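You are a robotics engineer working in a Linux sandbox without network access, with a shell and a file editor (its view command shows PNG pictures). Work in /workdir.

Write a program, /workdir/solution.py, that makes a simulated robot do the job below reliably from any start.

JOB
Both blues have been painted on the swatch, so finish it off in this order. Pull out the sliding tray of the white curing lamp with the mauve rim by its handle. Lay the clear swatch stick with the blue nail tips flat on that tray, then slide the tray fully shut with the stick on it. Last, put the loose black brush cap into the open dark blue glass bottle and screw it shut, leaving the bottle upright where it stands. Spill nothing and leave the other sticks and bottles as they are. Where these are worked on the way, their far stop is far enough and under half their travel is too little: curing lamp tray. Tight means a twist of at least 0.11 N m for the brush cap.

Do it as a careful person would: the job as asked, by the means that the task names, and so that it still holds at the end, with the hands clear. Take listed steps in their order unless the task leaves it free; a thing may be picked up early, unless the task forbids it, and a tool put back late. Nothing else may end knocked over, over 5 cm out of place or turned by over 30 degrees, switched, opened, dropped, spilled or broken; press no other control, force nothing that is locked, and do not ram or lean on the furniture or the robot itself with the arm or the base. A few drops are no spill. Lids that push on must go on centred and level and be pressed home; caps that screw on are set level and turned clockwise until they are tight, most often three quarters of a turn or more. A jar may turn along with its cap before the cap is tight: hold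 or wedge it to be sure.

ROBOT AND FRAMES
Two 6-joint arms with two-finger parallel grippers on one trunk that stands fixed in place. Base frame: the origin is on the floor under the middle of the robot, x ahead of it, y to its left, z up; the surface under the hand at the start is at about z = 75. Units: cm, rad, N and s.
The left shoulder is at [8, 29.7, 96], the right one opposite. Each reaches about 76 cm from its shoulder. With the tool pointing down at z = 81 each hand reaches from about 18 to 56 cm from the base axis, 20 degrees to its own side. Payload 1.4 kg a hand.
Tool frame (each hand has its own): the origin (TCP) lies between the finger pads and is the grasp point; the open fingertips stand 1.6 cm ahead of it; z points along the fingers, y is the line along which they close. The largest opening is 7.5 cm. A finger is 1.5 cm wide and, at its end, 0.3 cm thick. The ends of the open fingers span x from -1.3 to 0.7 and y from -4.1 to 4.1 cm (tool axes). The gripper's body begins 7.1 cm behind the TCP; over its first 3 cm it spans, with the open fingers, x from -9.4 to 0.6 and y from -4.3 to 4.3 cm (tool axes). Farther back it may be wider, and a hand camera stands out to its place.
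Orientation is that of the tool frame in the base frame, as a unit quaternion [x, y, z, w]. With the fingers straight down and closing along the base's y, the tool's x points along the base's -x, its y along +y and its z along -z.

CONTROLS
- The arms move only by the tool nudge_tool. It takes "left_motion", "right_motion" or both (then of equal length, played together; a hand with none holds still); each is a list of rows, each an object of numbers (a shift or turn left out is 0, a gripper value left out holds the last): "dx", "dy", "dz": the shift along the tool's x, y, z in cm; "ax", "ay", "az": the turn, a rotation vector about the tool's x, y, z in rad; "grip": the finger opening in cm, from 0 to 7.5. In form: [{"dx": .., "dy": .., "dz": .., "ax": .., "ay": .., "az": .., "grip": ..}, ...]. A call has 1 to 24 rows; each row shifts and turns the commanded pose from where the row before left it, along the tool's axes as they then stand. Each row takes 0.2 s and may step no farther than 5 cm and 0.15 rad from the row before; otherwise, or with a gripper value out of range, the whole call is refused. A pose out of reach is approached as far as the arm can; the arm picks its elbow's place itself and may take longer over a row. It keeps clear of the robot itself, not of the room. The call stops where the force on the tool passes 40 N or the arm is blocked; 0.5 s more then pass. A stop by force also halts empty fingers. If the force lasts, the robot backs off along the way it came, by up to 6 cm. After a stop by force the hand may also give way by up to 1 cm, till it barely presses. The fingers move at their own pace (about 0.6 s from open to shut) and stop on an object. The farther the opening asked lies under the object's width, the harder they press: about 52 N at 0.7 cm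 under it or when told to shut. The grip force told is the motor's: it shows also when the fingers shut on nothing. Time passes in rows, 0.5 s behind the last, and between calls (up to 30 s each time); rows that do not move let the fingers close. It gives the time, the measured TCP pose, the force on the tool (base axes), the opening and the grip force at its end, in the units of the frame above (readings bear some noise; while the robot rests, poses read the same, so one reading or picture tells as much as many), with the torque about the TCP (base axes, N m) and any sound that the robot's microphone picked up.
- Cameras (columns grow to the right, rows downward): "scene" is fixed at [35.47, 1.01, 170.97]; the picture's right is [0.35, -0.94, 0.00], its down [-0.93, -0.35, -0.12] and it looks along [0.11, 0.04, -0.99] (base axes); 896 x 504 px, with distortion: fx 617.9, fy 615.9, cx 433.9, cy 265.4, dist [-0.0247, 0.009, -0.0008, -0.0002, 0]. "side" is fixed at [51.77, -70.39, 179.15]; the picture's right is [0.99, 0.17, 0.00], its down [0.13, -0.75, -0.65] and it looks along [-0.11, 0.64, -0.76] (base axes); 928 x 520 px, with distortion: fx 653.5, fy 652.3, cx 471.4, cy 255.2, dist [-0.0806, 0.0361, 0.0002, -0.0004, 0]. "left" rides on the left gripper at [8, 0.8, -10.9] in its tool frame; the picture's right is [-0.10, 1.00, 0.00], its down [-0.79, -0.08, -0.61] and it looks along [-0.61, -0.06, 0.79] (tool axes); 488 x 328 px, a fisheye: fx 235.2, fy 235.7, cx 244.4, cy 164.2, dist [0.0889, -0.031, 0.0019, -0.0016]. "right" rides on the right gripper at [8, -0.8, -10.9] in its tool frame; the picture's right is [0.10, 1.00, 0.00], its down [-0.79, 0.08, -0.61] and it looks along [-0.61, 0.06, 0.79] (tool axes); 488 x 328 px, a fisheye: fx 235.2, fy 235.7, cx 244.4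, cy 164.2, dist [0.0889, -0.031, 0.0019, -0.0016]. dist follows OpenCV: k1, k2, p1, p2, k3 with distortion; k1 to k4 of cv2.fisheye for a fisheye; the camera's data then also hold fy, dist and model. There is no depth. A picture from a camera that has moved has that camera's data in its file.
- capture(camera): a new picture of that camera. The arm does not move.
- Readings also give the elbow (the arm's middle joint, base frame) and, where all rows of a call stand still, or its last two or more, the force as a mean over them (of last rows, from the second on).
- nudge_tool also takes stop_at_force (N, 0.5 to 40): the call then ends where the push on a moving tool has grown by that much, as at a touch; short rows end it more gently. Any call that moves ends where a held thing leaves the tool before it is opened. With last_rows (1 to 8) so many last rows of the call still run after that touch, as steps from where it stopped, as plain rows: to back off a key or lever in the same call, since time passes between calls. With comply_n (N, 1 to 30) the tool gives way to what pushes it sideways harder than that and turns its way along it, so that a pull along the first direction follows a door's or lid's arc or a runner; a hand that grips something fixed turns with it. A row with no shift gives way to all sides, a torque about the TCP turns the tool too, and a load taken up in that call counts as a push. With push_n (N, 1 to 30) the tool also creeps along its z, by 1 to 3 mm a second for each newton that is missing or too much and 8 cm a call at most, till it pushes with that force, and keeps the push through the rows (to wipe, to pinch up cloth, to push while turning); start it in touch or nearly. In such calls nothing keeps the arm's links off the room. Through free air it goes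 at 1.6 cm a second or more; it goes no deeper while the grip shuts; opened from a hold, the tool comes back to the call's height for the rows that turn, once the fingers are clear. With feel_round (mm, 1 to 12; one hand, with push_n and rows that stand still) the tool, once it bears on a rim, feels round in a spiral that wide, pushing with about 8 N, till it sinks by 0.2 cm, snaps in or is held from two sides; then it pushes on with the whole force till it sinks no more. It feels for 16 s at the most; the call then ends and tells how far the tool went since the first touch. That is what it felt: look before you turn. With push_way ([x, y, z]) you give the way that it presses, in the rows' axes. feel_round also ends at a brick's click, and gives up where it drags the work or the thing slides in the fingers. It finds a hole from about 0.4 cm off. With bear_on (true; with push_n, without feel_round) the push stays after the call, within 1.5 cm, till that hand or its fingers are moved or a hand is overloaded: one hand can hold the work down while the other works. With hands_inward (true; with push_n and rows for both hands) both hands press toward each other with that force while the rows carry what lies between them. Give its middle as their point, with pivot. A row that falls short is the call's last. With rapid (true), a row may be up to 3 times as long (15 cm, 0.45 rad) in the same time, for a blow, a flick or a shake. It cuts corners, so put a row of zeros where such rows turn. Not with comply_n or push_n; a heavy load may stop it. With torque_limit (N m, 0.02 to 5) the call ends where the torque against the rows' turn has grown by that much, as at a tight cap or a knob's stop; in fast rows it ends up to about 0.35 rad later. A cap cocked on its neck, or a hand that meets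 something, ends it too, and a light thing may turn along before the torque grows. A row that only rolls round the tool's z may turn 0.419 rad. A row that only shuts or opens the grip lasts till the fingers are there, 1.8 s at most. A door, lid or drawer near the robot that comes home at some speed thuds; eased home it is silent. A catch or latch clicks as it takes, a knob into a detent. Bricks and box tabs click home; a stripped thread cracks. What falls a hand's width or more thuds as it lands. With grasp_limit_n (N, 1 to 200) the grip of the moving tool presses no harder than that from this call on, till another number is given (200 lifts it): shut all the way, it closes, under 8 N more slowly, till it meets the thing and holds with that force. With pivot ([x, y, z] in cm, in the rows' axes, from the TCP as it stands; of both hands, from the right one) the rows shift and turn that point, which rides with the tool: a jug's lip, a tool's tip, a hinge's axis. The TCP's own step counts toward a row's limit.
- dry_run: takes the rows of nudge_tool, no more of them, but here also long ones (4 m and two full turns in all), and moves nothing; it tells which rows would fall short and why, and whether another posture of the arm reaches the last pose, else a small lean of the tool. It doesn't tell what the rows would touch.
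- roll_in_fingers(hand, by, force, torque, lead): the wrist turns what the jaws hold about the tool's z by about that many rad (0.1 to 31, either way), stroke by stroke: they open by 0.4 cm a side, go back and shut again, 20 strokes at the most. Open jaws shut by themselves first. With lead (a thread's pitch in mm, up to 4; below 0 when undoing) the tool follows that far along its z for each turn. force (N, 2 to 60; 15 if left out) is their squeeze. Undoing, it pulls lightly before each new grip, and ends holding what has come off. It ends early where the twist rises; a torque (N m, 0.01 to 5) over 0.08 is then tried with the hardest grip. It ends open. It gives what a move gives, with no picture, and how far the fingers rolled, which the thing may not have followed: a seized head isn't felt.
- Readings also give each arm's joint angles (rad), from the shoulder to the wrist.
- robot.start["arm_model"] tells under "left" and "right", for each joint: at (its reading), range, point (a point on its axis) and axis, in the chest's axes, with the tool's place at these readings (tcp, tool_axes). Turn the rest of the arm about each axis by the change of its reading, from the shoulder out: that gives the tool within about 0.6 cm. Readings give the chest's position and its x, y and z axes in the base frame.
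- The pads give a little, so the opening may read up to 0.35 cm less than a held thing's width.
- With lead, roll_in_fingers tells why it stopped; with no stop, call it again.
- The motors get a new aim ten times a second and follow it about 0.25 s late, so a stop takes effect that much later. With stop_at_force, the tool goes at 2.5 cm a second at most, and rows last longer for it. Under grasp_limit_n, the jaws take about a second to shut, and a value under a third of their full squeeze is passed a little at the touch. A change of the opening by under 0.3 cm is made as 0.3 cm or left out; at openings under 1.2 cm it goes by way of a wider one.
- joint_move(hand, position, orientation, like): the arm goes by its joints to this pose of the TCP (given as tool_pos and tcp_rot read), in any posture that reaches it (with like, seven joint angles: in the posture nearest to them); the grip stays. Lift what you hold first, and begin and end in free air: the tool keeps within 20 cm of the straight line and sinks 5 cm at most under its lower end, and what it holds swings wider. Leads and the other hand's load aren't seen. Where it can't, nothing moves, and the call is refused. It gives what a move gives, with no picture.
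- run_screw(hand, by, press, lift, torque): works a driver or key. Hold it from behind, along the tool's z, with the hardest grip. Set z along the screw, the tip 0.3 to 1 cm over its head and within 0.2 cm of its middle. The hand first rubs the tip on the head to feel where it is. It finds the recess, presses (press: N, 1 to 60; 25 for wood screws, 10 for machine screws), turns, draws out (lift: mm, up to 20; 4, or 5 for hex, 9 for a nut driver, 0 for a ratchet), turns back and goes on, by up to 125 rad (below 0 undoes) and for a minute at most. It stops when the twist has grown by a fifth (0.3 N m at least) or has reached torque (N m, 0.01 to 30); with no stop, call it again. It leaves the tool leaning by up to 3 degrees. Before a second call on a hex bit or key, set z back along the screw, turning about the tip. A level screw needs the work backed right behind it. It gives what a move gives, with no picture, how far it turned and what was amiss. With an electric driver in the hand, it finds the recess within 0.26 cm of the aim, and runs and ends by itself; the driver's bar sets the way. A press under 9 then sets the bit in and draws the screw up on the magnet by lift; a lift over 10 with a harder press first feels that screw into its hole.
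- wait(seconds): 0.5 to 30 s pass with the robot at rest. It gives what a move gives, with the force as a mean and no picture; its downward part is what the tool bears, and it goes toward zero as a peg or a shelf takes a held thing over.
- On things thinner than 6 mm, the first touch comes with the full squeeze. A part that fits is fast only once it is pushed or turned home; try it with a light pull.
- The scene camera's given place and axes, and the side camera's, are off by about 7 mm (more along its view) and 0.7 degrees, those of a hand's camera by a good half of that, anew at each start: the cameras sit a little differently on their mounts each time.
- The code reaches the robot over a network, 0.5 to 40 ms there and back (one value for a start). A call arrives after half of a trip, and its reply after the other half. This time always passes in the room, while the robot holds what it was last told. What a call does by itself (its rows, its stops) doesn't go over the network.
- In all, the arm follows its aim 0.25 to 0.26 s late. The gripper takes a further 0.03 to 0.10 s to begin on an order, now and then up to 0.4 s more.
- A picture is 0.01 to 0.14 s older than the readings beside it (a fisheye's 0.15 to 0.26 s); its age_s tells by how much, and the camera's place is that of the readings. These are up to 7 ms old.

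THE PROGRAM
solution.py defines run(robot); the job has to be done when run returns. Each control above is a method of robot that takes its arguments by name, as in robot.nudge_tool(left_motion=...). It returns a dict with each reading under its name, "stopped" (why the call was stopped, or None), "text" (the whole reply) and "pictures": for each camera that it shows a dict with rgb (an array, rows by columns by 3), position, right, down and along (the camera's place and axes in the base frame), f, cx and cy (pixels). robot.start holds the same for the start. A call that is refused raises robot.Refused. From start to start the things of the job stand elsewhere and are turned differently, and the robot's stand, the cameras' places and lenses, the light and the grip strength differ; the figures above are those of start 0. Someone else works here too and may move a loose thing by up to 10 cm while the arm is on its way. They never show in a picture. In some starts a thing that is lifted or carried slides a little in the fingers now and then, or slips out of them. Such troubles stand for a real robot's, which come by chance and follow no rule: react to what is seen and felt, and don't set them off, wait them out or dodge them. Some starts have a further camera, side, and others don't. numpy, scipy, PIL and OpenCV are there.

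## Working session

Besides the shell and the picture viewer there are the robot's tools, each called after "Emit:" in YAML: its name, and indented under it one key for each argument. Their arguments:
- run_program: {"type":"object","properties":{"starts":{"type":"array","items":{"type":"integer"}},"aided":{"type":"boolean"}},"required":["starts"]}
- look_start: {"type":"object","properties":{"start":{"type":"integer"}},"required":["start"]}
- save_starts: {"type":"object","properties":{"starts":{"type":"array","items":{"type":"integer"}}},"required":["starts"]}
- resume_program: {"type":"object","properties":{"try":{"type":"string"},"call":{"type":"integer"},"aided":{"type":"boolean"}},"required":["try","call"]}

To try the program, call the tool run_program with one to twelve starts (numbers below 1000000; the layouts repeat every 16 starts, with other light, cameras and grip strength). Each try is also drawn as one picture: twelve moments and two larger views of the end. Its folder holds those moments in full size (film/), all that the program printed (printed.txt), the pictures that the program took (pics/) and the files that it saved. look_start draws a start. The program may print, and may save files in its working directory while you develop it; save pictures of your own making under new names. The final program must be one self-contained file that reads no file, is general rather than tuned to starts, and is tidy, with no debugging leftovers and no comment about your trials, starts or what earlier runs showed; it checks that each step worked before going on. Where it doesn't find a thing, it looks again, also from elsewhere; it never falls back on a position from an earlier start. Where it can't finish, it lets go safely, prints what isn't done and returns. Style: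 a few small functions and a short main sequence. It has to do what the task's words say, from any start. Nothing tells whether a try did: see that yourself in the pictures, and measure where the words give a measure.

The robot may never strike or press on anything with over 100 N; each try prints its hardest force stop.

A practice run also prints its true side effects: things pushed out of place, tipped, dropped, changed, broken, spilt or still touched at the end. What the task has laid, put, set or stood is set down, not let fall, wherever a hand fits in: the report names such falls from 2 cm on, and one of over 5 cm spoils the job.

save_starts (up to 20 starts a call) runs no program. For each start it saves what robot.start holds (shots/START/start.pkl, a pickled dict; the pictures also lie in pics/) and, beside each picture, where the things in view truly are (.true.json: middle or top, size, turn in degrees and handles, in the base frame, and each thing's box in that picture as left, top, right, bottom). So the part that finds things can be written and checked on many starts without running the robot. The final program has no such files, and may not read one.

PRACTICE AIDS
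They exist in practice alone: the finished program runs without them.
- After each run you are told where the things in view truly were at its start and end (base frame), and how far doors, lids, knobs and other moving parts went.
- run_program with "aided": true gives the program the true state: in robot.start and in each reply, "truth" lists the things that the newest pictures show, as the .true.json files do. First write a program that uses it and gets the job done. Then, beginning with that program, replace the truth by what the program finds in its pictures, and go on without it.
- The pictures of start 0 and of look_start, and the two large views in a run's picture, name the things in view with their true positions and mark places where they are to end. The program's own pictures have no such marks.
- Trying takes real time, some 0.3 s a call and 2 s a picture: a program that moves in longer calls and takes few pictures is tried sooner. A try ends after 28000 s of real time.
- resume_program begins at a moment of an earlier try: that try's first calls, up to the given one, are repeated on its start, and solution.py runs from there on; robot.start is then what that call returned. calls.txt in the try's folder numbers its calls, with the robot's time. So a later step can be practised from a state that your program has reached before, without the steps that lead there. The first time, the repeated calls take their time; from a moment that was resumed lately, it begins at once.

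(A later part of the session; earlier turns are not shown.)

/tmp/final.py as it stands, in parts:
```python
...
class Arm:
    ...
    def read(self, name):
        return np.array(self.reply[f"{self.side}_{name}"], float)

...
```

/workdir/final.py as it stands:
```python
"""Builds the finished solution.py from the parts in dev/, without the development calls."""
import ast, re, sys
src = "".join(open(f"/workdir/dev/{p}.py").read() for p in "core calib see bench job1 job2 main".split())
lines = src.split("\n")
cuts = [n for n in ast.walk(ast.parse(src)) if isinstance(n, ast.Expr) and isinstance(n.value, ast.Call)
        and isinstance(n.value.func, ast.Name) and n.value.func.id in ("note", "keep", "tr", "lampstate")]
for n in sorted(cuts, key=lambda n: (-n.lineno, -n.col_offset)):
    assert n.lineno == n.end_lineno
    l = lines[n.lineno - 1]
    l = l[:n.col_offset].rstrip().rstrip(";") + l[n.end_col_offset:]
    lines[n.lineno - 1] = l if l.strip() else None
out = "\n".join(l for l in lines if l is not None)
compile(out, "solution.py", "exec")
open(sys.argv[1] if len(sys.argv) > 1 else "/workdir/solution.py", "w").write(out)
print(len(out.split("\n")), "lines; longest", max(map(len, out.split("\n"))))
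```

Emit:
run_program:
  starts: [221,233,209,223]
  aided: true

```text
start 221: the program ran to its end; ended at 552 s after 438 calls; force stops 0; side effects: none; picture: runs/046_start221/film.png
truly, at the start (base frame, cm): curing lamp tray middle [70.7, 9.5, 76.2], slid to 0.0 (shut 0.0, open 12.5); blue swatch stick middle [44.6, 18.4, 75.2], turned 121.0 degrees; curing lamp bed top [72.0, 9.5, 76.2], turned -90.0 degrees; blue polish bottle middle [37.5, -18.3, 77.6], turned 55.0 degrees; brush cap middle [41.7, -15.2, 75.9], turned -90.0 degrees; yellow swatch stick middle [59.5, -7.4, 75.3], turned 179.0 degrees; brush cap middle [57.8, -27.4, 76.0], turned -47.0 degrees; practice tip stick middle [51.3, 35.3, 75.2], turned -90.0 degrees; green swatch stick middle [58.1, -31.3, 75.3], turned -177.0 degrees; thirty second button middle [67.5, 13.1, 84.3], slid to -0.0 (shut 0.0, open 0.2); sixty second button middle [67.5, 9.5, 84.3], slid to -0.0 (shut 0.0, open 0.2); ninety-nine second button middle [67.5, 5.9, 84.3], slid to -0.0 (shut 0.0, open 0.2); practice tip stick middle [54.4, 35.2, 75.2], turned -92.0 degrees; practice tip stick middle [57.5, 34.0, 75.2], turned -89.0 degrees; blue gel bottle middle [65.4, -28.9, 77.7], turned -4.0 degrees; flowered work mat middle [65.8, -28.0, 75.1], turned -90.0 degrees
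truly, at the end (base frame, cm): curing lamp tray middle [70.7, 9.5, 76.2], slid to 0.0 (shut 0.0, open 12.5); blue swatch stick middle [44.6, 18.4, 75.2], turned 121.0 degrees; curing lamp bed top [72.0, 9.5, 76.2], turned -90.0 degrees; blue polish bottle middle [37.5, -18.3, 77.6], turned 55.0 degrees; brush cap middle [45.5, -2.5, 75.9], turned -53.0 degrees; yellow swatch stick middle [59.5, -7.4, 75.3], turned 179.0 degrees; ninety-nine second button middle [67.5, 5.9, 84.3], slid to -0.0 (shut 0.0, open 0.2); sixty second button middle [67.5, 9.5, 84.3], slid to -0.0 (shut 0.0, open 0.2); thirty second button middle [67.5, 13.1, 84.3], slid to -0.0 (shut 0.0, open 0.2); brush cap middle [57.8, -27.4, 76.0], turned -47.0 degrees; green swatch stick middle [58.1, -31.3, 75.3], turned -177.0 degrees; gel curing lamp middle [73.0, 9.5, 79.6], turned -90.0 degrees; brush cap middle [76.5, -9.5, 79.3], turned -102.0 degrees; practice tip stick middle [51.3, 35.3, 75.2], turned -90.0 degrees; blue gel bottle middle [65.4, -28.9, 77.7], turned -4.0 degrees; brush cap middle [72.5, -22.4, 79.3], turned -102.0 degrees
truly, parts that move: curing lamp tray slides from 0 (shut) to 125 (open) mm: 0 at the start, 0 to 0 on the way, 0 at the end; thirty second button slides from 0 (shut) to 2 (open) mm: -0 at the start, -0 to -0 on the way, -0 at the end; sixty second button slides from 0 (shut) to 2 (open) mm: -0 at the start, -0 to -0 on the way, -0 at the end; ninety-nine second button slides from 0 (shut) to 2 (open) mm: -0 at the start, -0 to -0 on the way, -0 at the end; dryer fan turns from 0 (shut) to 360 (open) degrees: -0 at the start, -0 to -0 on the way, -0 at the end; dryer switch turns from -12 (shut) to 12 (open) degrees: -12 at the start, -12 to -12 on the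 way, -12 at the end

start 233: the program ran to its end; ended at 517 s after 430 calls; force stops 0; side effects: none; picture: runs/046_start233/film.png
truly, at the start (base frame, cm): curing lamp tray middle [65.7, 9.5, 76.2], slid to 0.0 (shut 0.0, open 12.5); blue swatch stick middle [23.9, 11.5, 75.2], turned 34.0 degrees; blue polish bottle middle [35.9, -10.5, 77.6], turned -10.0 degrees; brush cap middle [36.7, -15.2, 75.9], turned -90.0 degrees; yellow swatch stick middle [54.5, -7.4, 75.3], turned 179.0 degrees; thirty second button middle [62.5, 13.1, 84.3], slid to -0.0 (shut 0.0, open 0.2); practice tip stick middle [46.3, 35.3, 75.2], turned -90.0 degrees; sixty second button middle [62.5, 9.5, 84.3], slid to -0.0 (shut 0.0, open 0.2); ninety-nine second button middle [62.5, 5.9, 84.3], slid to -0.0 (shut 0.0, open 0.2); practice tip stick middle [49.4, 35.2, 75.2], turned -92.0 degrees; brush cap middle [52.8, -27.4, 76.0], turned -47.0 degrees; practice tip stick middle [52.5, 34.0, 75.2], turned -89.0 degrees; dryer fan middle [62.6, 32.5, 83.2], turned to -0.0 degrees (shut 0.0, open 360.0); green swatch stick middle [53.1, -31.3, 75.3], turned -177.0 degrees; nail dryer middle [63.0, 32.5, 79.9], turned -90.0 degrees; gel curing lamp middle [68.0, 9.5, 79.6], turned -90.0 degrees
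truly, at the end (base frame, cm): curing lamp tray middle [65.7, 9.5, 76.2], slid to 0.0 (shut 0.0, open 12.5); blue swatch stick middle [23.9, 11.5, 75.2], turned 34.0 degrees; curing lamp bed top [67.0, 9.5, 76.2], turned -90.0 degrees; blue polish bottle middle [35.9, -10.5, 77.6], turned -10.0 degrees; brush cap middle [44.1, -20.2, 75.9], turned -56.0 degrees; brush cap middle [52.8, -27.4, 76.0], turned -47.0 degrees; green swatch stick middle [53.1, -31.3, 75.3], turned -177.0 degrees; yellow swatch stick middle [54.5, -7.4, 75.3], turned 179.0 degrees; blue gel bottle middle [60.4, -28.9, 77.7], turned -4.0 degrees; flowered work mat middle [60.8, -28.0, 75.1], turned -90.0 degrees; brush cap middle [63.1, -34.6, 79.3], turned -117.0 degrees; brush cap middle [67.5, -22.4, 79.3], turned -102.0 degrees; pink swatch stick middle [52.8, -42.2, 75.3], turned -179.0 degrees; green gel bottle middle [63.1, -34.6, 77.7], turned -117.0 degrees; pink gel bottle middle [67.5, -22.4, 77.7], turned -102.0 degrees; orange swatch stick middle [53.2, -45.3, 75.3], turned 178.0 degrees
truly, parts that move: curing lamp tray slides from 0 (shut) to 125 (open) mm: 0 at the start, 0 to 0 on the way, 0 at the end; thirty second button slides from 0 (shut) to 2 (open) mm: -0 at the start, -0 to -0 on the way, -0 at the end; sixty second button slides from 0 (shut) to 2 (open) mm: -0 at the start, -0 to -0 on the way, -0 at the end; ninety-nine second button slides from 0 (shut) to 2 (open) mm: -0 at the start, -0 to -0 on the way, -0 at the end; dryer fan turns from 0 (shut) to 360 (open) degrees: -0 at the start, -0 to -0 on the way, -0 at the end; dryer switch turns from -12 (shut) to 12 (open) degrees: -12 at the start, -12 to -12 on the way, -12 at the end

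start 209: the program ran to its end; ended at 534 s after 424 calls; force stops 0; side effects: none; picture: runs/046_start209/film.png
truly, at the start (base frame, cm): curing lamp tray middle [70.7, 4.5, 76.2], slid to 0.0 (shut 0.0, open 12.5); blue swatch stick middle [30.8, 6.5, 75.2], turned -102.0 degrees; curing lamp bed top [72.0, 4.5, 76.2], turned -90.0 degrees; blue polish bottle middle [32.0, -10.4, 77.6], turned -91.0 degrees; brush cap middle [41.7, -20.2, 75.9], turned -90.0 degrees; yellow swatch stick middle [59.5, -12.4, 75.3], turned 179.0 degrees; practice tip stick middle [51.3, 30.3, 75.2], turned -90.0 degrees; brush cap middle [57.8, -32.4, 76.0], turned -47.0 degrees; practice tip stick middle [54.4, 30.2, 75.2], turned -92.0 degrees; spray bottle middle [61.6, 67.0, 100.5], turned -160.0 degrees; ninety-nine second button middle [67.5, 0.9, 84.3], slid to -0.0 (shut 0.0, open 0.2); green swatch stick middle [58.1, -36.3, 75.3], turned -177.0 degrees; practice tip stick middle [57.5, 29.0, 75.2], turned -89.0 degrees; sixty second button middle [67.5, 4.5, 84.3], slid to -0.0 (shut 0.0, open 0.2); thirty second button middle [67.5, 8.1, 84.3], slid to -0.0 (shut 0.0, open 0.2); blue gel bottle middle [65.4, -33.9, 77.7], turned -4.0 degrees
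truly, at the end (base frame, cm): curing lamp tray middle [70.7, 4.5, 76.2], slid to 0.0 (shut 0.0, open 12.5); blue swatch stick middle [30.8, 6.5, 75.2], turned -102.0 degrees; curing lamp bed top [72.0, 4.5, 76.2], turned -90.0 degrees; blue polish bottle middle [32.0, -10.4, 77.6], turned -91.0 degrees; brush cap middle [51.1, -14.5, 76.1], turned -119.0 degrees; yellow swatch stick middle [59.5, -12.4, 75.3], turned 179.0 degrees; brush cap middle [57.8, -32.4, 76.0], turned -47.0 degrees; ninety-nine second button middle [67.5, 0.9, 84.3], slid to -0.0 (shut 0.0, open 0.2); green swatch stick middle [58.1, -36.3, 75.3], turned -177.0 degrees; sixty second button middle [67.5, 4.5, 84.3], slid to -0.0 (shut 0.0, open 0.2); blue gel bottle middle [65.4, -33.9, 77.7], turned -4.0 degrees; brush cap middle [72.5, -27.4, 79.3], turned -102.0 degrees; flowered work mat middle [65.8, -33.0, 75.1], turned -90.0 degrees; brush cap middle [76.5, -14.5, 79.3], turned -102.0 degrees; pink gel bottle middle [72.5, -27.4, 77.7], turned -102.0 degrees; thirty second button middle [67.5, 8.1, 84.3], slid to -0.0 (shut 0.0, open 0.2)
truly, parts that move: curing lamp tray slides from 0 (shut) to 125 (open) mm: 0 at the start, 0 to 0 on the way, 0 at the end; ninety-nine second button slides from 0 (shut) to 2 (open) mm: -0 at the start, -0 to -0 on the way, -0 at the end; sixty second button slides from 0 (shut) to 2 (open) mm: -0 at the start, -0 to -0 on the way, -0 at the end; thirty second button slides from 0 (shut) to 2 (open) mm: -0 at the start, -0 to -0 on the way, -0 at the end; dryer fan turns from 0 (shut) to 360 (open) degrees: -0 at the start, -0 to -0 on the way, -0 at the end; dryer switch turns from -12 (shut) to 12 (open) degrees: -12 at the start, -12 to -12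 on the way, -12 at the end

start 223: the program ran to its end; ended at 545 s after 439 calls; force stops 0; side effects: none; picture: runs/046_start223/film.png
truly, at the start (base frame, cm): curing lamp tray middle [65.7, 9.5, 76.2], slid to 0.0 (shut 0.0, open 12.5); blue swatch stick middle [39.5, 5.4, 75.2], turned 152.0 degrees; curing lamp bed top [67.0, 9.5, 76.2], turned -90.0 degrees; blue polish bottle middle [42.4, -20.7, 77.6], turned -96.0 degrees; brush cap middle [36.7, -15.2, 75.9], turned -90.0 degrees; brush cap middle [52.8, -27.4, 76.0], turned -47.0 degrees; yellow swatch stick middle [54.5, -7.4, 75.3], turned 179.0 degrees; green swatch stick middle [53.1, -31.3, 75.3], turned -177.0 degrees; blue gel bottle middle [60.4, -28.9, 77.7], turned -4.0 degrees; practice tip stick middle [46.3, 35.3, 75.2], turned -90.0 degrees; thirty second button middle [62.5, 13.1, 84.3], slid to -0.0 (shut 0.0, open 0.2); sixty second button middle [62.5, 9.5, 84.3], slid to -0.0 (shut 0.0, open 0.2); flowered work mat middle [60.8, -28.0, 75.1], turned -90.0 degrees; ninety-nine second button middle [62.5, 5.9, 84.3], slid to -0.0 (shut 0.0, open 0.2); practice tip stick middle [49.4, 35.2, 75.2], turned -92.0 degrees; brush cap middle [67.5, -22.4, 79.3], turned -102.0 degrees
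truly, at the end (base frame, cm): curing lamp tray middle [65.7, 9.5, 76.2], slid to 0.0 (shut 0.0, open 12.5); blue swatch stick middle [39.5, 5.4, 75.2], turned 152.0 degrees; curing lamp bed top [67.0, 9.5, 76.2], turned -90.0 degrees; blue polish bottle middle [42.4, -20.7, 77.6], turned -96.0 degrees; brush cap middle [42.4, -2.4, 75.9], turned -130.0 degrees; yellow swatch stick middle [54.5, -7.4, 75.3], turned 179.0 degrees; ninety-nine second button middle [62.5, 5.9, 84.3], slid to -0.0 (shut 0.0, open 0.2); sixty second button middle [62.5, 9.5, 84.3], slid to -0.0 (shut 0.0, open 0.2); thirty second button middle [62.5, 13.1, 84.3], slid to -0.0 (shut 0.0, open 0.2); gel curing lamp middle [68.0, 9.5, 79.6], turned -90.0 degrees; practice tip stick middle [46.3, 35.3, 75.2], turned -90.0 degrees; brush cap middle [52.8, -27.4, 76.0], turned -47.0 degrees; brush cap middle [71.5, -9.5, 79.3], turned -102.0 degrees; practice tip stick middle [49.4, 35.2, 75.2], turned -92.0 degrees; orange gel bottle middle [71.5, -9.5, 77.7], turned -102.0 degrees; green swatch stick middle [53.1, -31.3, 75.3], turned -177.0 degrees
truly, parts that move: curing lamp tray slides from 0 (shut) to 125 (open) mm: 0 at the start, 0 to 0 on the way, 0 at the end; thirty second button slides from 0 (shut) to 2 (open) mm: -0 at the start, -0 to -0 on the way, -0 at the end; sixty second button slides from 0 (shut) to 2 (open) mm: -0 at the start, -0 to -0 on the way, -0 at the end; ninety-nine second button slides from 0 (shut) to 2 (open) mm: -0 at the start, -0 to -0 on the way, -0 at the end; dryer fan turns from 0 (shut) to 360 (open) degrees: -0 at the start, -0 to -0 on the way, -0 at the end; dryer switch turns from -12 (shut) to 12 (open) degrees: -12 at the start, -12 to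 -12 on the way, -12 at the end; cleanser dispenser lid turns from 0 (shut) to 125 (open) degrees: 0 at the start, 0 to 0 on the way, 0 at the end
```

```bash
cd /workdir && for d in runs/046_*; do echo $d; grep -h "HOLD\|FAILED" $d/notes.txt | cut -c1-150; done
```

```text
runs/046_start209
74 HOLD firm kept took:1.78/29/0.9/91 up:1.78/28/3.3/91 over:1.78/28/3.2/91 down:1.78/28/1.6/90
106 HOLD soft kept took:1.78/17/0.9/91 up:1.78/17/3.0/91 over:1.78/17/3.0/91 down:1.78/17/1.6/91
139 HOLD firm kept took:1.78/28/0.9/91 up:1.78/28/3.2/91 over:1.70/28/3.2/95 down:1.70/28/1.8/95
171 HOLD soft kept took:1.78/17/0.9/91 up:1.78/17/3.5/92 over:1.78/17/3.2/91 down:1.78/17/1.7/91
204 HOLD firm kept took:1.78/29/0.9/91 up:1.78/28/3.2/91 over:1.78/28/3.0/90 down:1.78/28/1.5/90
236 HOLD soft kept took:1.78/17/0.9/91 up:1.78/17/3.5/91 over:1.74/17/3.4/94 down:1.74/16/1.7/93
269 HOLD firm kept took:1.78/28/0.9/91 up:1.78/28/3.5/91 over:1.78/28/3.4/91 down:1.78/28/1.6/90
301 HOLD soft kept took:1.78/18/0.9/91 up:1.78/17/3.5/92 over:1.78/17/3.1/92 down:1.78/17/1.6/91
334 HOLD firm kept took:1.78/28/0.9/91 up:1.78/28/3.3/92 over:1.70/26/3.3/93 down:1.70/25/1.7/93
366 HOLD soft kept took:1.78/14/0.9/91 up:1.78/15/3.4/91 over:1.70/13/3.2/91 down:1.70/13/1.5/91
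395 HOLD firm LOST took:1.74/28/0.9/91 up:1.81/0/3.4/93
420 HOLD soft LOST took:1.78/17/0.9/91 up:1.81/0/3.5/93
runs/046_start221
74 HOLD firm kept took:1.77/29/0.9/91 up:1.77/29/3.2/91 over:1.75/29/3.2/96 down:1.75/29/1.6/95
105 HOLD soft kept took:1.77/18/0.9/91 up:1.77/18/3.0/91 over:1.77/17/3.2/91 down:1.77/18/1.6/90
138 HOLD firm kept took:1.75/30/0.9/91 up:1.75/29/2.7/91 over:1.75/29/2.9/91 down:1.75/29/1.6/91
170 HOLD soft kept took:1.77/18/0.9/91 up:1.77/18/2.8/91 over:1.77/18/3.0/91 down:1.77/18/1.7/91
203 HOLD firm kept took:1.75/29/0.9/91 up:1.75/30/3.6/92 over:1.75/29/3.4/91 down:1.75/28/1.5/91
235 HOLD soft kept took:1.77/18/0.9/91 up:1.77/18/2.8/91 over:1.77/18/3.3/91 down:1.77/18/1.6/91
268 HOLD firm kept took:1.75/29/0.9/91 up:1.75/29/3.1/91 over:1.75/30/3.1/92 down:1.75/29/1.7/91
300 HOLD soft kept took:1.77/18/0.9/90 up:1.77/18/3.5/91 over:1.77/18/3.4/93 down:1.77/18/1.7/92
333 HOLD firm kept took:1.75/29/0.9/91 up:1.75/29/3.2/91 over:1.75/29/3.1/92 down:1.75/29/1.6/92
365 HOLD soft kept took:1.77/18/0.9/91 up:1.77/18/3.2/91 over:1.77/18/3.5/92 down:1.77/18/1.7/91
398 HOLD firm kept took:1.75/29/0.9/91 up:1.75/29/3.0/91 over:1.75/29/2.9/91 down:1.75/30/1.3/91
431 HOLD soft kept took:1.77/18/0.9/91 up:1.77/18/3.0/91 over:1.77/18/3.2/91 down:1.77/18/1.6/91
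runs/046_start223
74 HOLD firm kept took:1.75/28/0.9/91 up:1.75/27/3.6/93 over:1.75/28/3.4/93 down:1.75/27/1.9/93
106 HOLD soft kept took:1.79/18/0.9/91 up:1.79/18/2.8/91 over:1.79/18/3.0/91 down:1.79/17/1.5/91
141 HOLD firm kept took:1.75/28/0.9/91 up:1.75/28/3.1/91 over:1.75/28/3.1/91 down:1.75/28/1.6/91
173 HOLD soft kept took:1.79/18/0.9/91 up:1.79/18/3.3/91 over:1.75/16/3.1/93 down:1.75/17/1.8/92
206 HOLD firm kept took:1.75/28/0.9/91 up:1.75/28/3.2/91 over:1.75/28/3.0/91 down:1.75/28/1.6/91
238 HOLD soft kept took:1.79/17/0.9/91 up:1.79/18/3.4/91 over:1.75/17/3.2/93 down:1.75/17/1.7/93
271 HOLD firm kept took:1.75/28/0.9/91 up:1.75/28/3.2/91 over:1.75/28/3.0/91 down:1.75/28/1.6/90
303 HOLD soft kept took:1.79/18/0.9/91 up:1.79/19/3.4/91 over:1.79/18/3.3/91 down:1.79/18/1.7/91
336 HOLD firm kept took:1.75/28/0.9/91 up:1.75/28/3.3/91 over:1.75/28/3.1/91 down:1.75/27/1.6/91
368 HOLD soft kept took:1.79/17/0.9/90 up:1.79/17/3.2/90 over:1.79/16/2.9/91 down:1.79/16/1.4/91
400 HOLD firm kept took:1.75/28/0.9/91 up:1.75/27/3.3/91 over:1.75/27/3.0/91 down:1.75/27/1.5/91
432 HOLD soft kept took:1.79/17/0.9/91 up:1.79/17/3.2/91 over:1.75/17/3.1/92 down:1.75/17/1.7/92
runs/046_start233
74 HOLD firm kept took:1.74/29/0.9/91 up:1.74/30/3.1/91 over:1.74/29/3.2/93 down:1.74/29/1.5/92
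105 HOLD soft kept took:1.76/15/0.9/91 up:1.76/15/3.3/91 over:1.76/15/3.4/91 down:1.76/15/1.4/91
139 HOLD firm kept took:1.74/30/0.9/91 up:1.74/29/2.7/91 over:1.72/28/3.0/93 down:1.72/28/1.7/92
167 HOLD soft LOST took:1.76/16/0.9/91 up:1.78/0/3.3/92
197 HOLD firm kept took:1.74/30/0.9/91 up:1.74/30/3.4/91 over:1.74/30/3.0/91 down:1.74/29/1.7/90
229 HOLD soft kept took:1.76/15/0.9/91 up:1.76/16/3.4/91 over:1.76/15/3.2/91 down:1.76/15/1.6/90
262 HOLD firm kept took:1.74/30/0.9/91 up:1.74/30/3.2/91 over:1.74/29/3.3/91 down:1.74/30/1.6/90
294 HOLD soft kept took:1.78/16/0.9/91 up:1.78/15/3.2/91 over:1.78/16/3.0/91 down:1.78/16/1.7/90
327 HOLD firm kept took:1.74/30/0.9/91 up:1.74/29/3.2/91 over:1.74/30/3.2/92 down:1.74/29/1.6/91
359 HOLD soft kept took:1.76/15/0.9/91 up:1.76/15/3.4/92 over:1.76/16/3.3/91 down:1.76/15/1.6/91
392 HOLD firm kept took:1.74/29/0.9/91 up:1.74/29/3.4/92 over:1.74/30/3.4/92 down:1.74/30/1.5/90
424 HOLD soft kept took:1.76/16/0.9/91 up:1.74/14/3.0/104 over:1.74/14/3.0/103 down:1.74/14/1.5/102
```

```bash
cd /workdir
python3 final.py && cat > dev/lint.py <<'E'
import ast,sys,collections
src=open('/workdir/solution.py').read(); T=ast.parse(src)
loads=collections.Counter(n.id for n in ast.walk(T) if isinstance(n,ast.Name) and isinstance(n.ctx,ast.Load))
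attrs=collections.Counter(n.attr for n in ast.walk(T) if isinstance(n,ast.Attribute) and isinstance(n.ctx,ast.Load))
for n in ast.walk(T):
    if isinstance(n,(ast.Import,ast.ImportFrom)):
        for a in n.names:
            if not loads[a.asname or a.name]: print('import',a.name)
    if isinstance(n,ast.FunctionDef):
        if not loads[n.name] and not attrs[n.name]: print('unused def',n.name)
        st={m.id for m in ast.walk(n) if isinstance(m,ast.Name) and isinstance(m.ctx,ast.Store)}|{a.arg for a in n.args.args}
        ld={m.id for m in ast.walk(n) if isinstance(m,ast.Name) and isinstance(m.ctx,ast.Load)}
        if st-ld-{'_','self'}: print('unused in',n.name,st-ld-{'_','self'})
        if n.end_lineno-n.lineno>28: print('long',n.name,n.end_lineno-n.lineno)
    if isinstance(n,ast.Attribute) and isinstance(n.ctx,ast.Store) and not attrs[n.attr]: print('attr',n.attr)
for n in T.body:
    if isinstance(n,ast.Assign):
        for m in ast.walk(n):
            if isinstance(m,ast.Name) and isinstance(m.ctx,ast.Store) and not loads[m.id]: print('const',m.id)
import builtins
defined={n.id for n in ast.walk(T) if isinstance(n,ast.Name) and isinstance(n.ctx,ast.Store)}|{n.name for n in ast.walk(T) if isinstance(n,(ast.FunctionDef,ast.ClassDef))}|{n.arg for n in ast.walk(T) if isinstance(n,ast.arg)}|{a.asname or a.name for n in ast.walk(T) if isinstance(n,(ast.Import,ast.ImportFrom)) for a in n.names}|{n.name for n in ast.walk(T) if isinstance(n,ast.ExceptHandler)}
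print('undefined',set(loads)-defined-set(dir(builtins)))
L=src.split('\n'); print('lines >120:',sum(len(l)>120 for l in L),' >130:',sum(len(l)>130 for l in L))
E
python3 dev/lint.py; awk 'length>128{print FNR": "length": "$0}' solution.py
```

```text
1216 lines; longest 139
long calibrate 36
unused def run
unused def __init__
unused def __init__
unused def __init__
undefined set()
lines >120: 39  >130: 10
141: 129:     SPREAD = np.r_[0.005, 0.009, 0.006, [0.06] * 3, 0.2, 0.35, 0.12, 0.35, 0.35, 0.6, [0.006] * 3]    # of the errors in assume()
355: 131:                 stop[2, 3] = self.true_pose(self.aim)[2, 3] - np.clip(min(0.12 * (load - self.read("force")[2]), spare), -0.7, 0.7)
443: 134:                 found = peak(cv2.matchTemplate(seen[v:v + 2 * reach + 1, u:u + 2 * reach + 1], expected[patch], cv2.TM_CCOEFF_NORMED))
541: 134:     red, green, blue = np.moveaxis(np.log((cv2.GaussianBlur(np.float32(picture.rgb), (0, 0), 0.6) + 6) / np.float32(grey + 6)), -1, 0)
581: 136:             shared, around = (cv2.matchTemplate(seen[colour], area, cv2.TM_CCORR) for area in (mask, cv2.dilate(mask, disc(1 / pixel))))
622: 130:     glass = fit(np.log(green / red), 0.6 - abs(u), np.hypot(across - polish[1], 3 * (up - polish[2] - 2.55)) < 0.3, abs(v) < 0.45)
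624: 139:     stem, lean = max((fit(dark, np.minimum(0.2 - abs(u - lean * v), v), up > polish[2] + 2), lean) for lean in np.arange(-0.4, 0.41, 0.01))
635: 129: Thing = namedtuple("Thing", "name shape swing least ends width grips flips slides", defaults=[None, None, None, (0, 180), False])
771: 137:             if bench.free(arm, [end, raised(end)], hull(thing.width + 1.6)) and bench.free(arm, [*lifted(thing, grasp, end), end], load):
864: 131:     handle = sight(bench.left, "tray's handle", HANDLE_SHAPE, [bench.by_lamp(-out, 0, 0) for out in (bench.pulled, 6, 0, 12)], 3.5)
1008: 131:         if np.linalg.norm(apply(pose, hull(7.5))[:, None] - other, axis=-1).min() > 5 and bench.free(arm, [away, pose], hull(7.5)):
1085: 136:             if bench.free(bench.right, [shifted(holding_pose(bench, yaw), up * UP) for up in (12, 0)], hull(5.2)[hull(5.2)[:, 2] < -3])]
1093: 138:     return next(((grasp,) for grasp in grasps(bench, bench.right, CAP._replace(grips=(0,), flips=(0,)), place, (CAP_PITCH,), (0,))), None)
1098: 129:     spots = [bench.by_lamp(x, y, 0, yaw) for yaw in (0, 25, -25, 50, -50) for y in (-24, -30, -18, -36, -12) for x in (-17, -14)]
```

```bash
cd /workdir && awk 'length>120{print FNR": "$0}' solution.py
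```

```text
58:     edges = [((0.4, end, 1.6), (0.3, root, -5)), ((-0.7, end, 1.6), (-8.7, root, -5)), ((0.3, root, -5), (0.6, 4.3, -10)),
139:     MOST_LEAD = 7.9                                             # cm; a command that leads the tool by more blocks the arm
141:     SPREAD = np.r_[0.005, 0.009, 0.006, [0.06] * 3, 0.2, 0.35, 0.12, 0.35, 0.35, 0.6, [0.006] * 3]    # of the errors in assume()
147:         self.zero, limits, points, axes = (np.array(model[key])[self.JOINTS] for key in ("at", "range", "point", "axis"))
227:         return self.solve(pose, [swing * self.axes[0, 2], 0.7, 1.4, 0.8, 1.57, np.clip(roll * self.axes[5, 2], -1.9, 1.9)])
243:         return bool(path) and np.all((path > self.low + 0.08) & (path < self.high - 0.08)) and np.min(path, axis=0)[2] > 0.65
250:                 rows.append(dict(zip(("dx", "dy", "dz", "ax", "ay", "az"), np.r_[step[:3, 3], turn_of(step[:3, :3])].tolist())))
325:         """Come down to a pose again and again, with all joints moving, making up each miss until the tool stands there."""
355:                 stop[2, 3] = self.true_pose(self.aim)[2, 3] - np.clip(min(0.12 * (load - self.read("force")[2]), spare), -0.7, 0.7)
414:     """The best place in a map of match scores, from its middle, with a matrix that weighs a miss. None if there is none."""
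443:                 found = peak(cv2.matchTemplate(seen[v:v + 2 * reach + 1, u:u + 2 * reach + 1], expected[patch], cv2.TM_CCOEFF_NORMED))
474:     pairs = [(shot, scene) for shot in shots] + [pair for pictures in own for pair in zip(pictures, pictures[-1:] + pictures)]
521: HANDLE_SHAPE = [("mauve", rod((0, -2.95, 1.5), (0, 2.95, 1.5), 0.35)), ("mauve", slab((2.05, 2.5), (-7.7, 7.7), (1.0, 1.8))),
524:              ("mauve", np.vstack([slab((2.95, 3.15), (-y, y), (z,)) for y, z in ((9.9, 6.95), (9.0, 8.4), (7.0, 9.2))]))]
525: STICK_SHAPE = [("navy", slab((-2.3, -0.14), (-0.5, 0.5), (0.3, 0.4))), ("cyan", slab((1.06, 3.22), (-0.5, 0.5), (0.3, 0.4)))]
526: CAP_SHAPE = [("black", rod((-1.85, 0, 0.95), (1.85, 0, 0.95), 0.92)), ("navy", rod((1.85, 0, 0.95), (4.15, 0, 0.95), 0.22)),
527:              ("black", rod((4.15, 0, 0.95), (5.1, 0, 0.95), 0.17)), ("navy", rod((-1.87, 0, 0.95), (-1.85, 0, 0.95), 0.76))]
541:     red, green, blue = np.moveaxis(np.log((cv2.GaussianBlur(np.float32(picture.rgb), (0, 0), 0.6) + 6) / np.float32(grey + 6)), -1, 0)
568:     half = int(min(max(np.hypot(*points.T).max() for _, points in outlines(shape, place, eye, level)) + 1.5, 20) / pixel)
579:                 cv2.fillConvexPoly(mask, cv2.convexHull(np.int32((points / pixel + half) * 16)), int(name == colour), shift=4)
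581:             shared, around = (cv2.matchTemplate(seen[colour], area, cv2.TM_CCORR) for area in (mask, cv2.dilate(mask, disc(1 / pixel))))
605:     Gives the line of sight, the tip's offset from the neck across it and upward, and the stem's lean. None if either is hidden.
622:     glass = fit(np.log(green / red), 0.6 - abs(u), np.hypot(across - polish[1], 3 * (up - polish[2] - 2.55)) < 0.3, abs(v) < 0.45)
624:     stem, lean = max((fit(dark, np.minimum(0.2 - abs(u - lean * v), v), up > polish[2] + 2), lean) for lean in np.arange(-0.4, 0.41, 0.01))
635: Thing = namedtuple("Thing", "name shape swing least ends width grips flips slides", defaults=[None, None, None, (0, 180), False])
756:     """The free ways to take a lying thing by its sides, with the fingertips on the ground, the roomy and square ones first."""
771:             if bench.free(arm, [end, raised(end)], hull(thing.width + 1.6)) and bench.free(arm, [*lifted(thing, grasp, end), end], load):
776:     """The poses over `grasp` and `end` between which a thing is carried. One that slides and stays level isn't lifted."""
783:     """Bring a hand over a thing, until a new look shows the thing where `plan` had it. Gives the plan's poses, or None."""
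844:     if poses := approach(bench, arm, thing, lambda place: next(carries(bench, arm, thing, place, pitches, skews, goals), None)):
864:     handle = sight(bench.left, "tray's handle", HANDLE_SHAPE, [bench.by_lamp(-out, 0, 0) for out in (bench.pulled, 6, 0, 12)], 3.5)
925:     goals = [np.array([x, bench.lamp[1] + 14, TABLE, yaw + flip]) for x, yaw, flip in product((36, 32), (-70, -90), (0, 180))]
955:     return next((poses for place in places for poses in carries(bench, bench.left, STICK, place, (35,), (0,), goals)), None)
999: IN_HAND = np.linalg.inv(tool_pose([-0.4, 0, -0.95], 0, CAP_PITCH, TIP))     # the middle of the held cap, in the tool frame
1008:         if np.linalg.norm(apply(pose, hull(7.5))[:, None] - other, axis=-1).min() > 5 and bench.free(arm, [away, pose], hull(7.5)):
1085:             if bench.free(bench.right, [shifted(holding_pose(bench, yaw), up * UP) for up in (12, 0)], hull(5.2)[hull(5.2)[:, 2] < -3])]
1093:     return next(((grasp,) for grasp in grasps(bench, bench.right, CAP._replace(grips=(0,), flips=(0,)), place, (CAP_PITCH,), (0,))), None)
1098:     spots = [bench.by_lamp(x, y, 0, yaw) for yaw in (0, 25, -25, 50, -50) for y in (-24, -30, -18, -36, -12) for x in (-17, -14)]
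1148:     """Turn the left hand through yaws, until the twist between the hands stays over `limit`. Gives each step's twist."""
```

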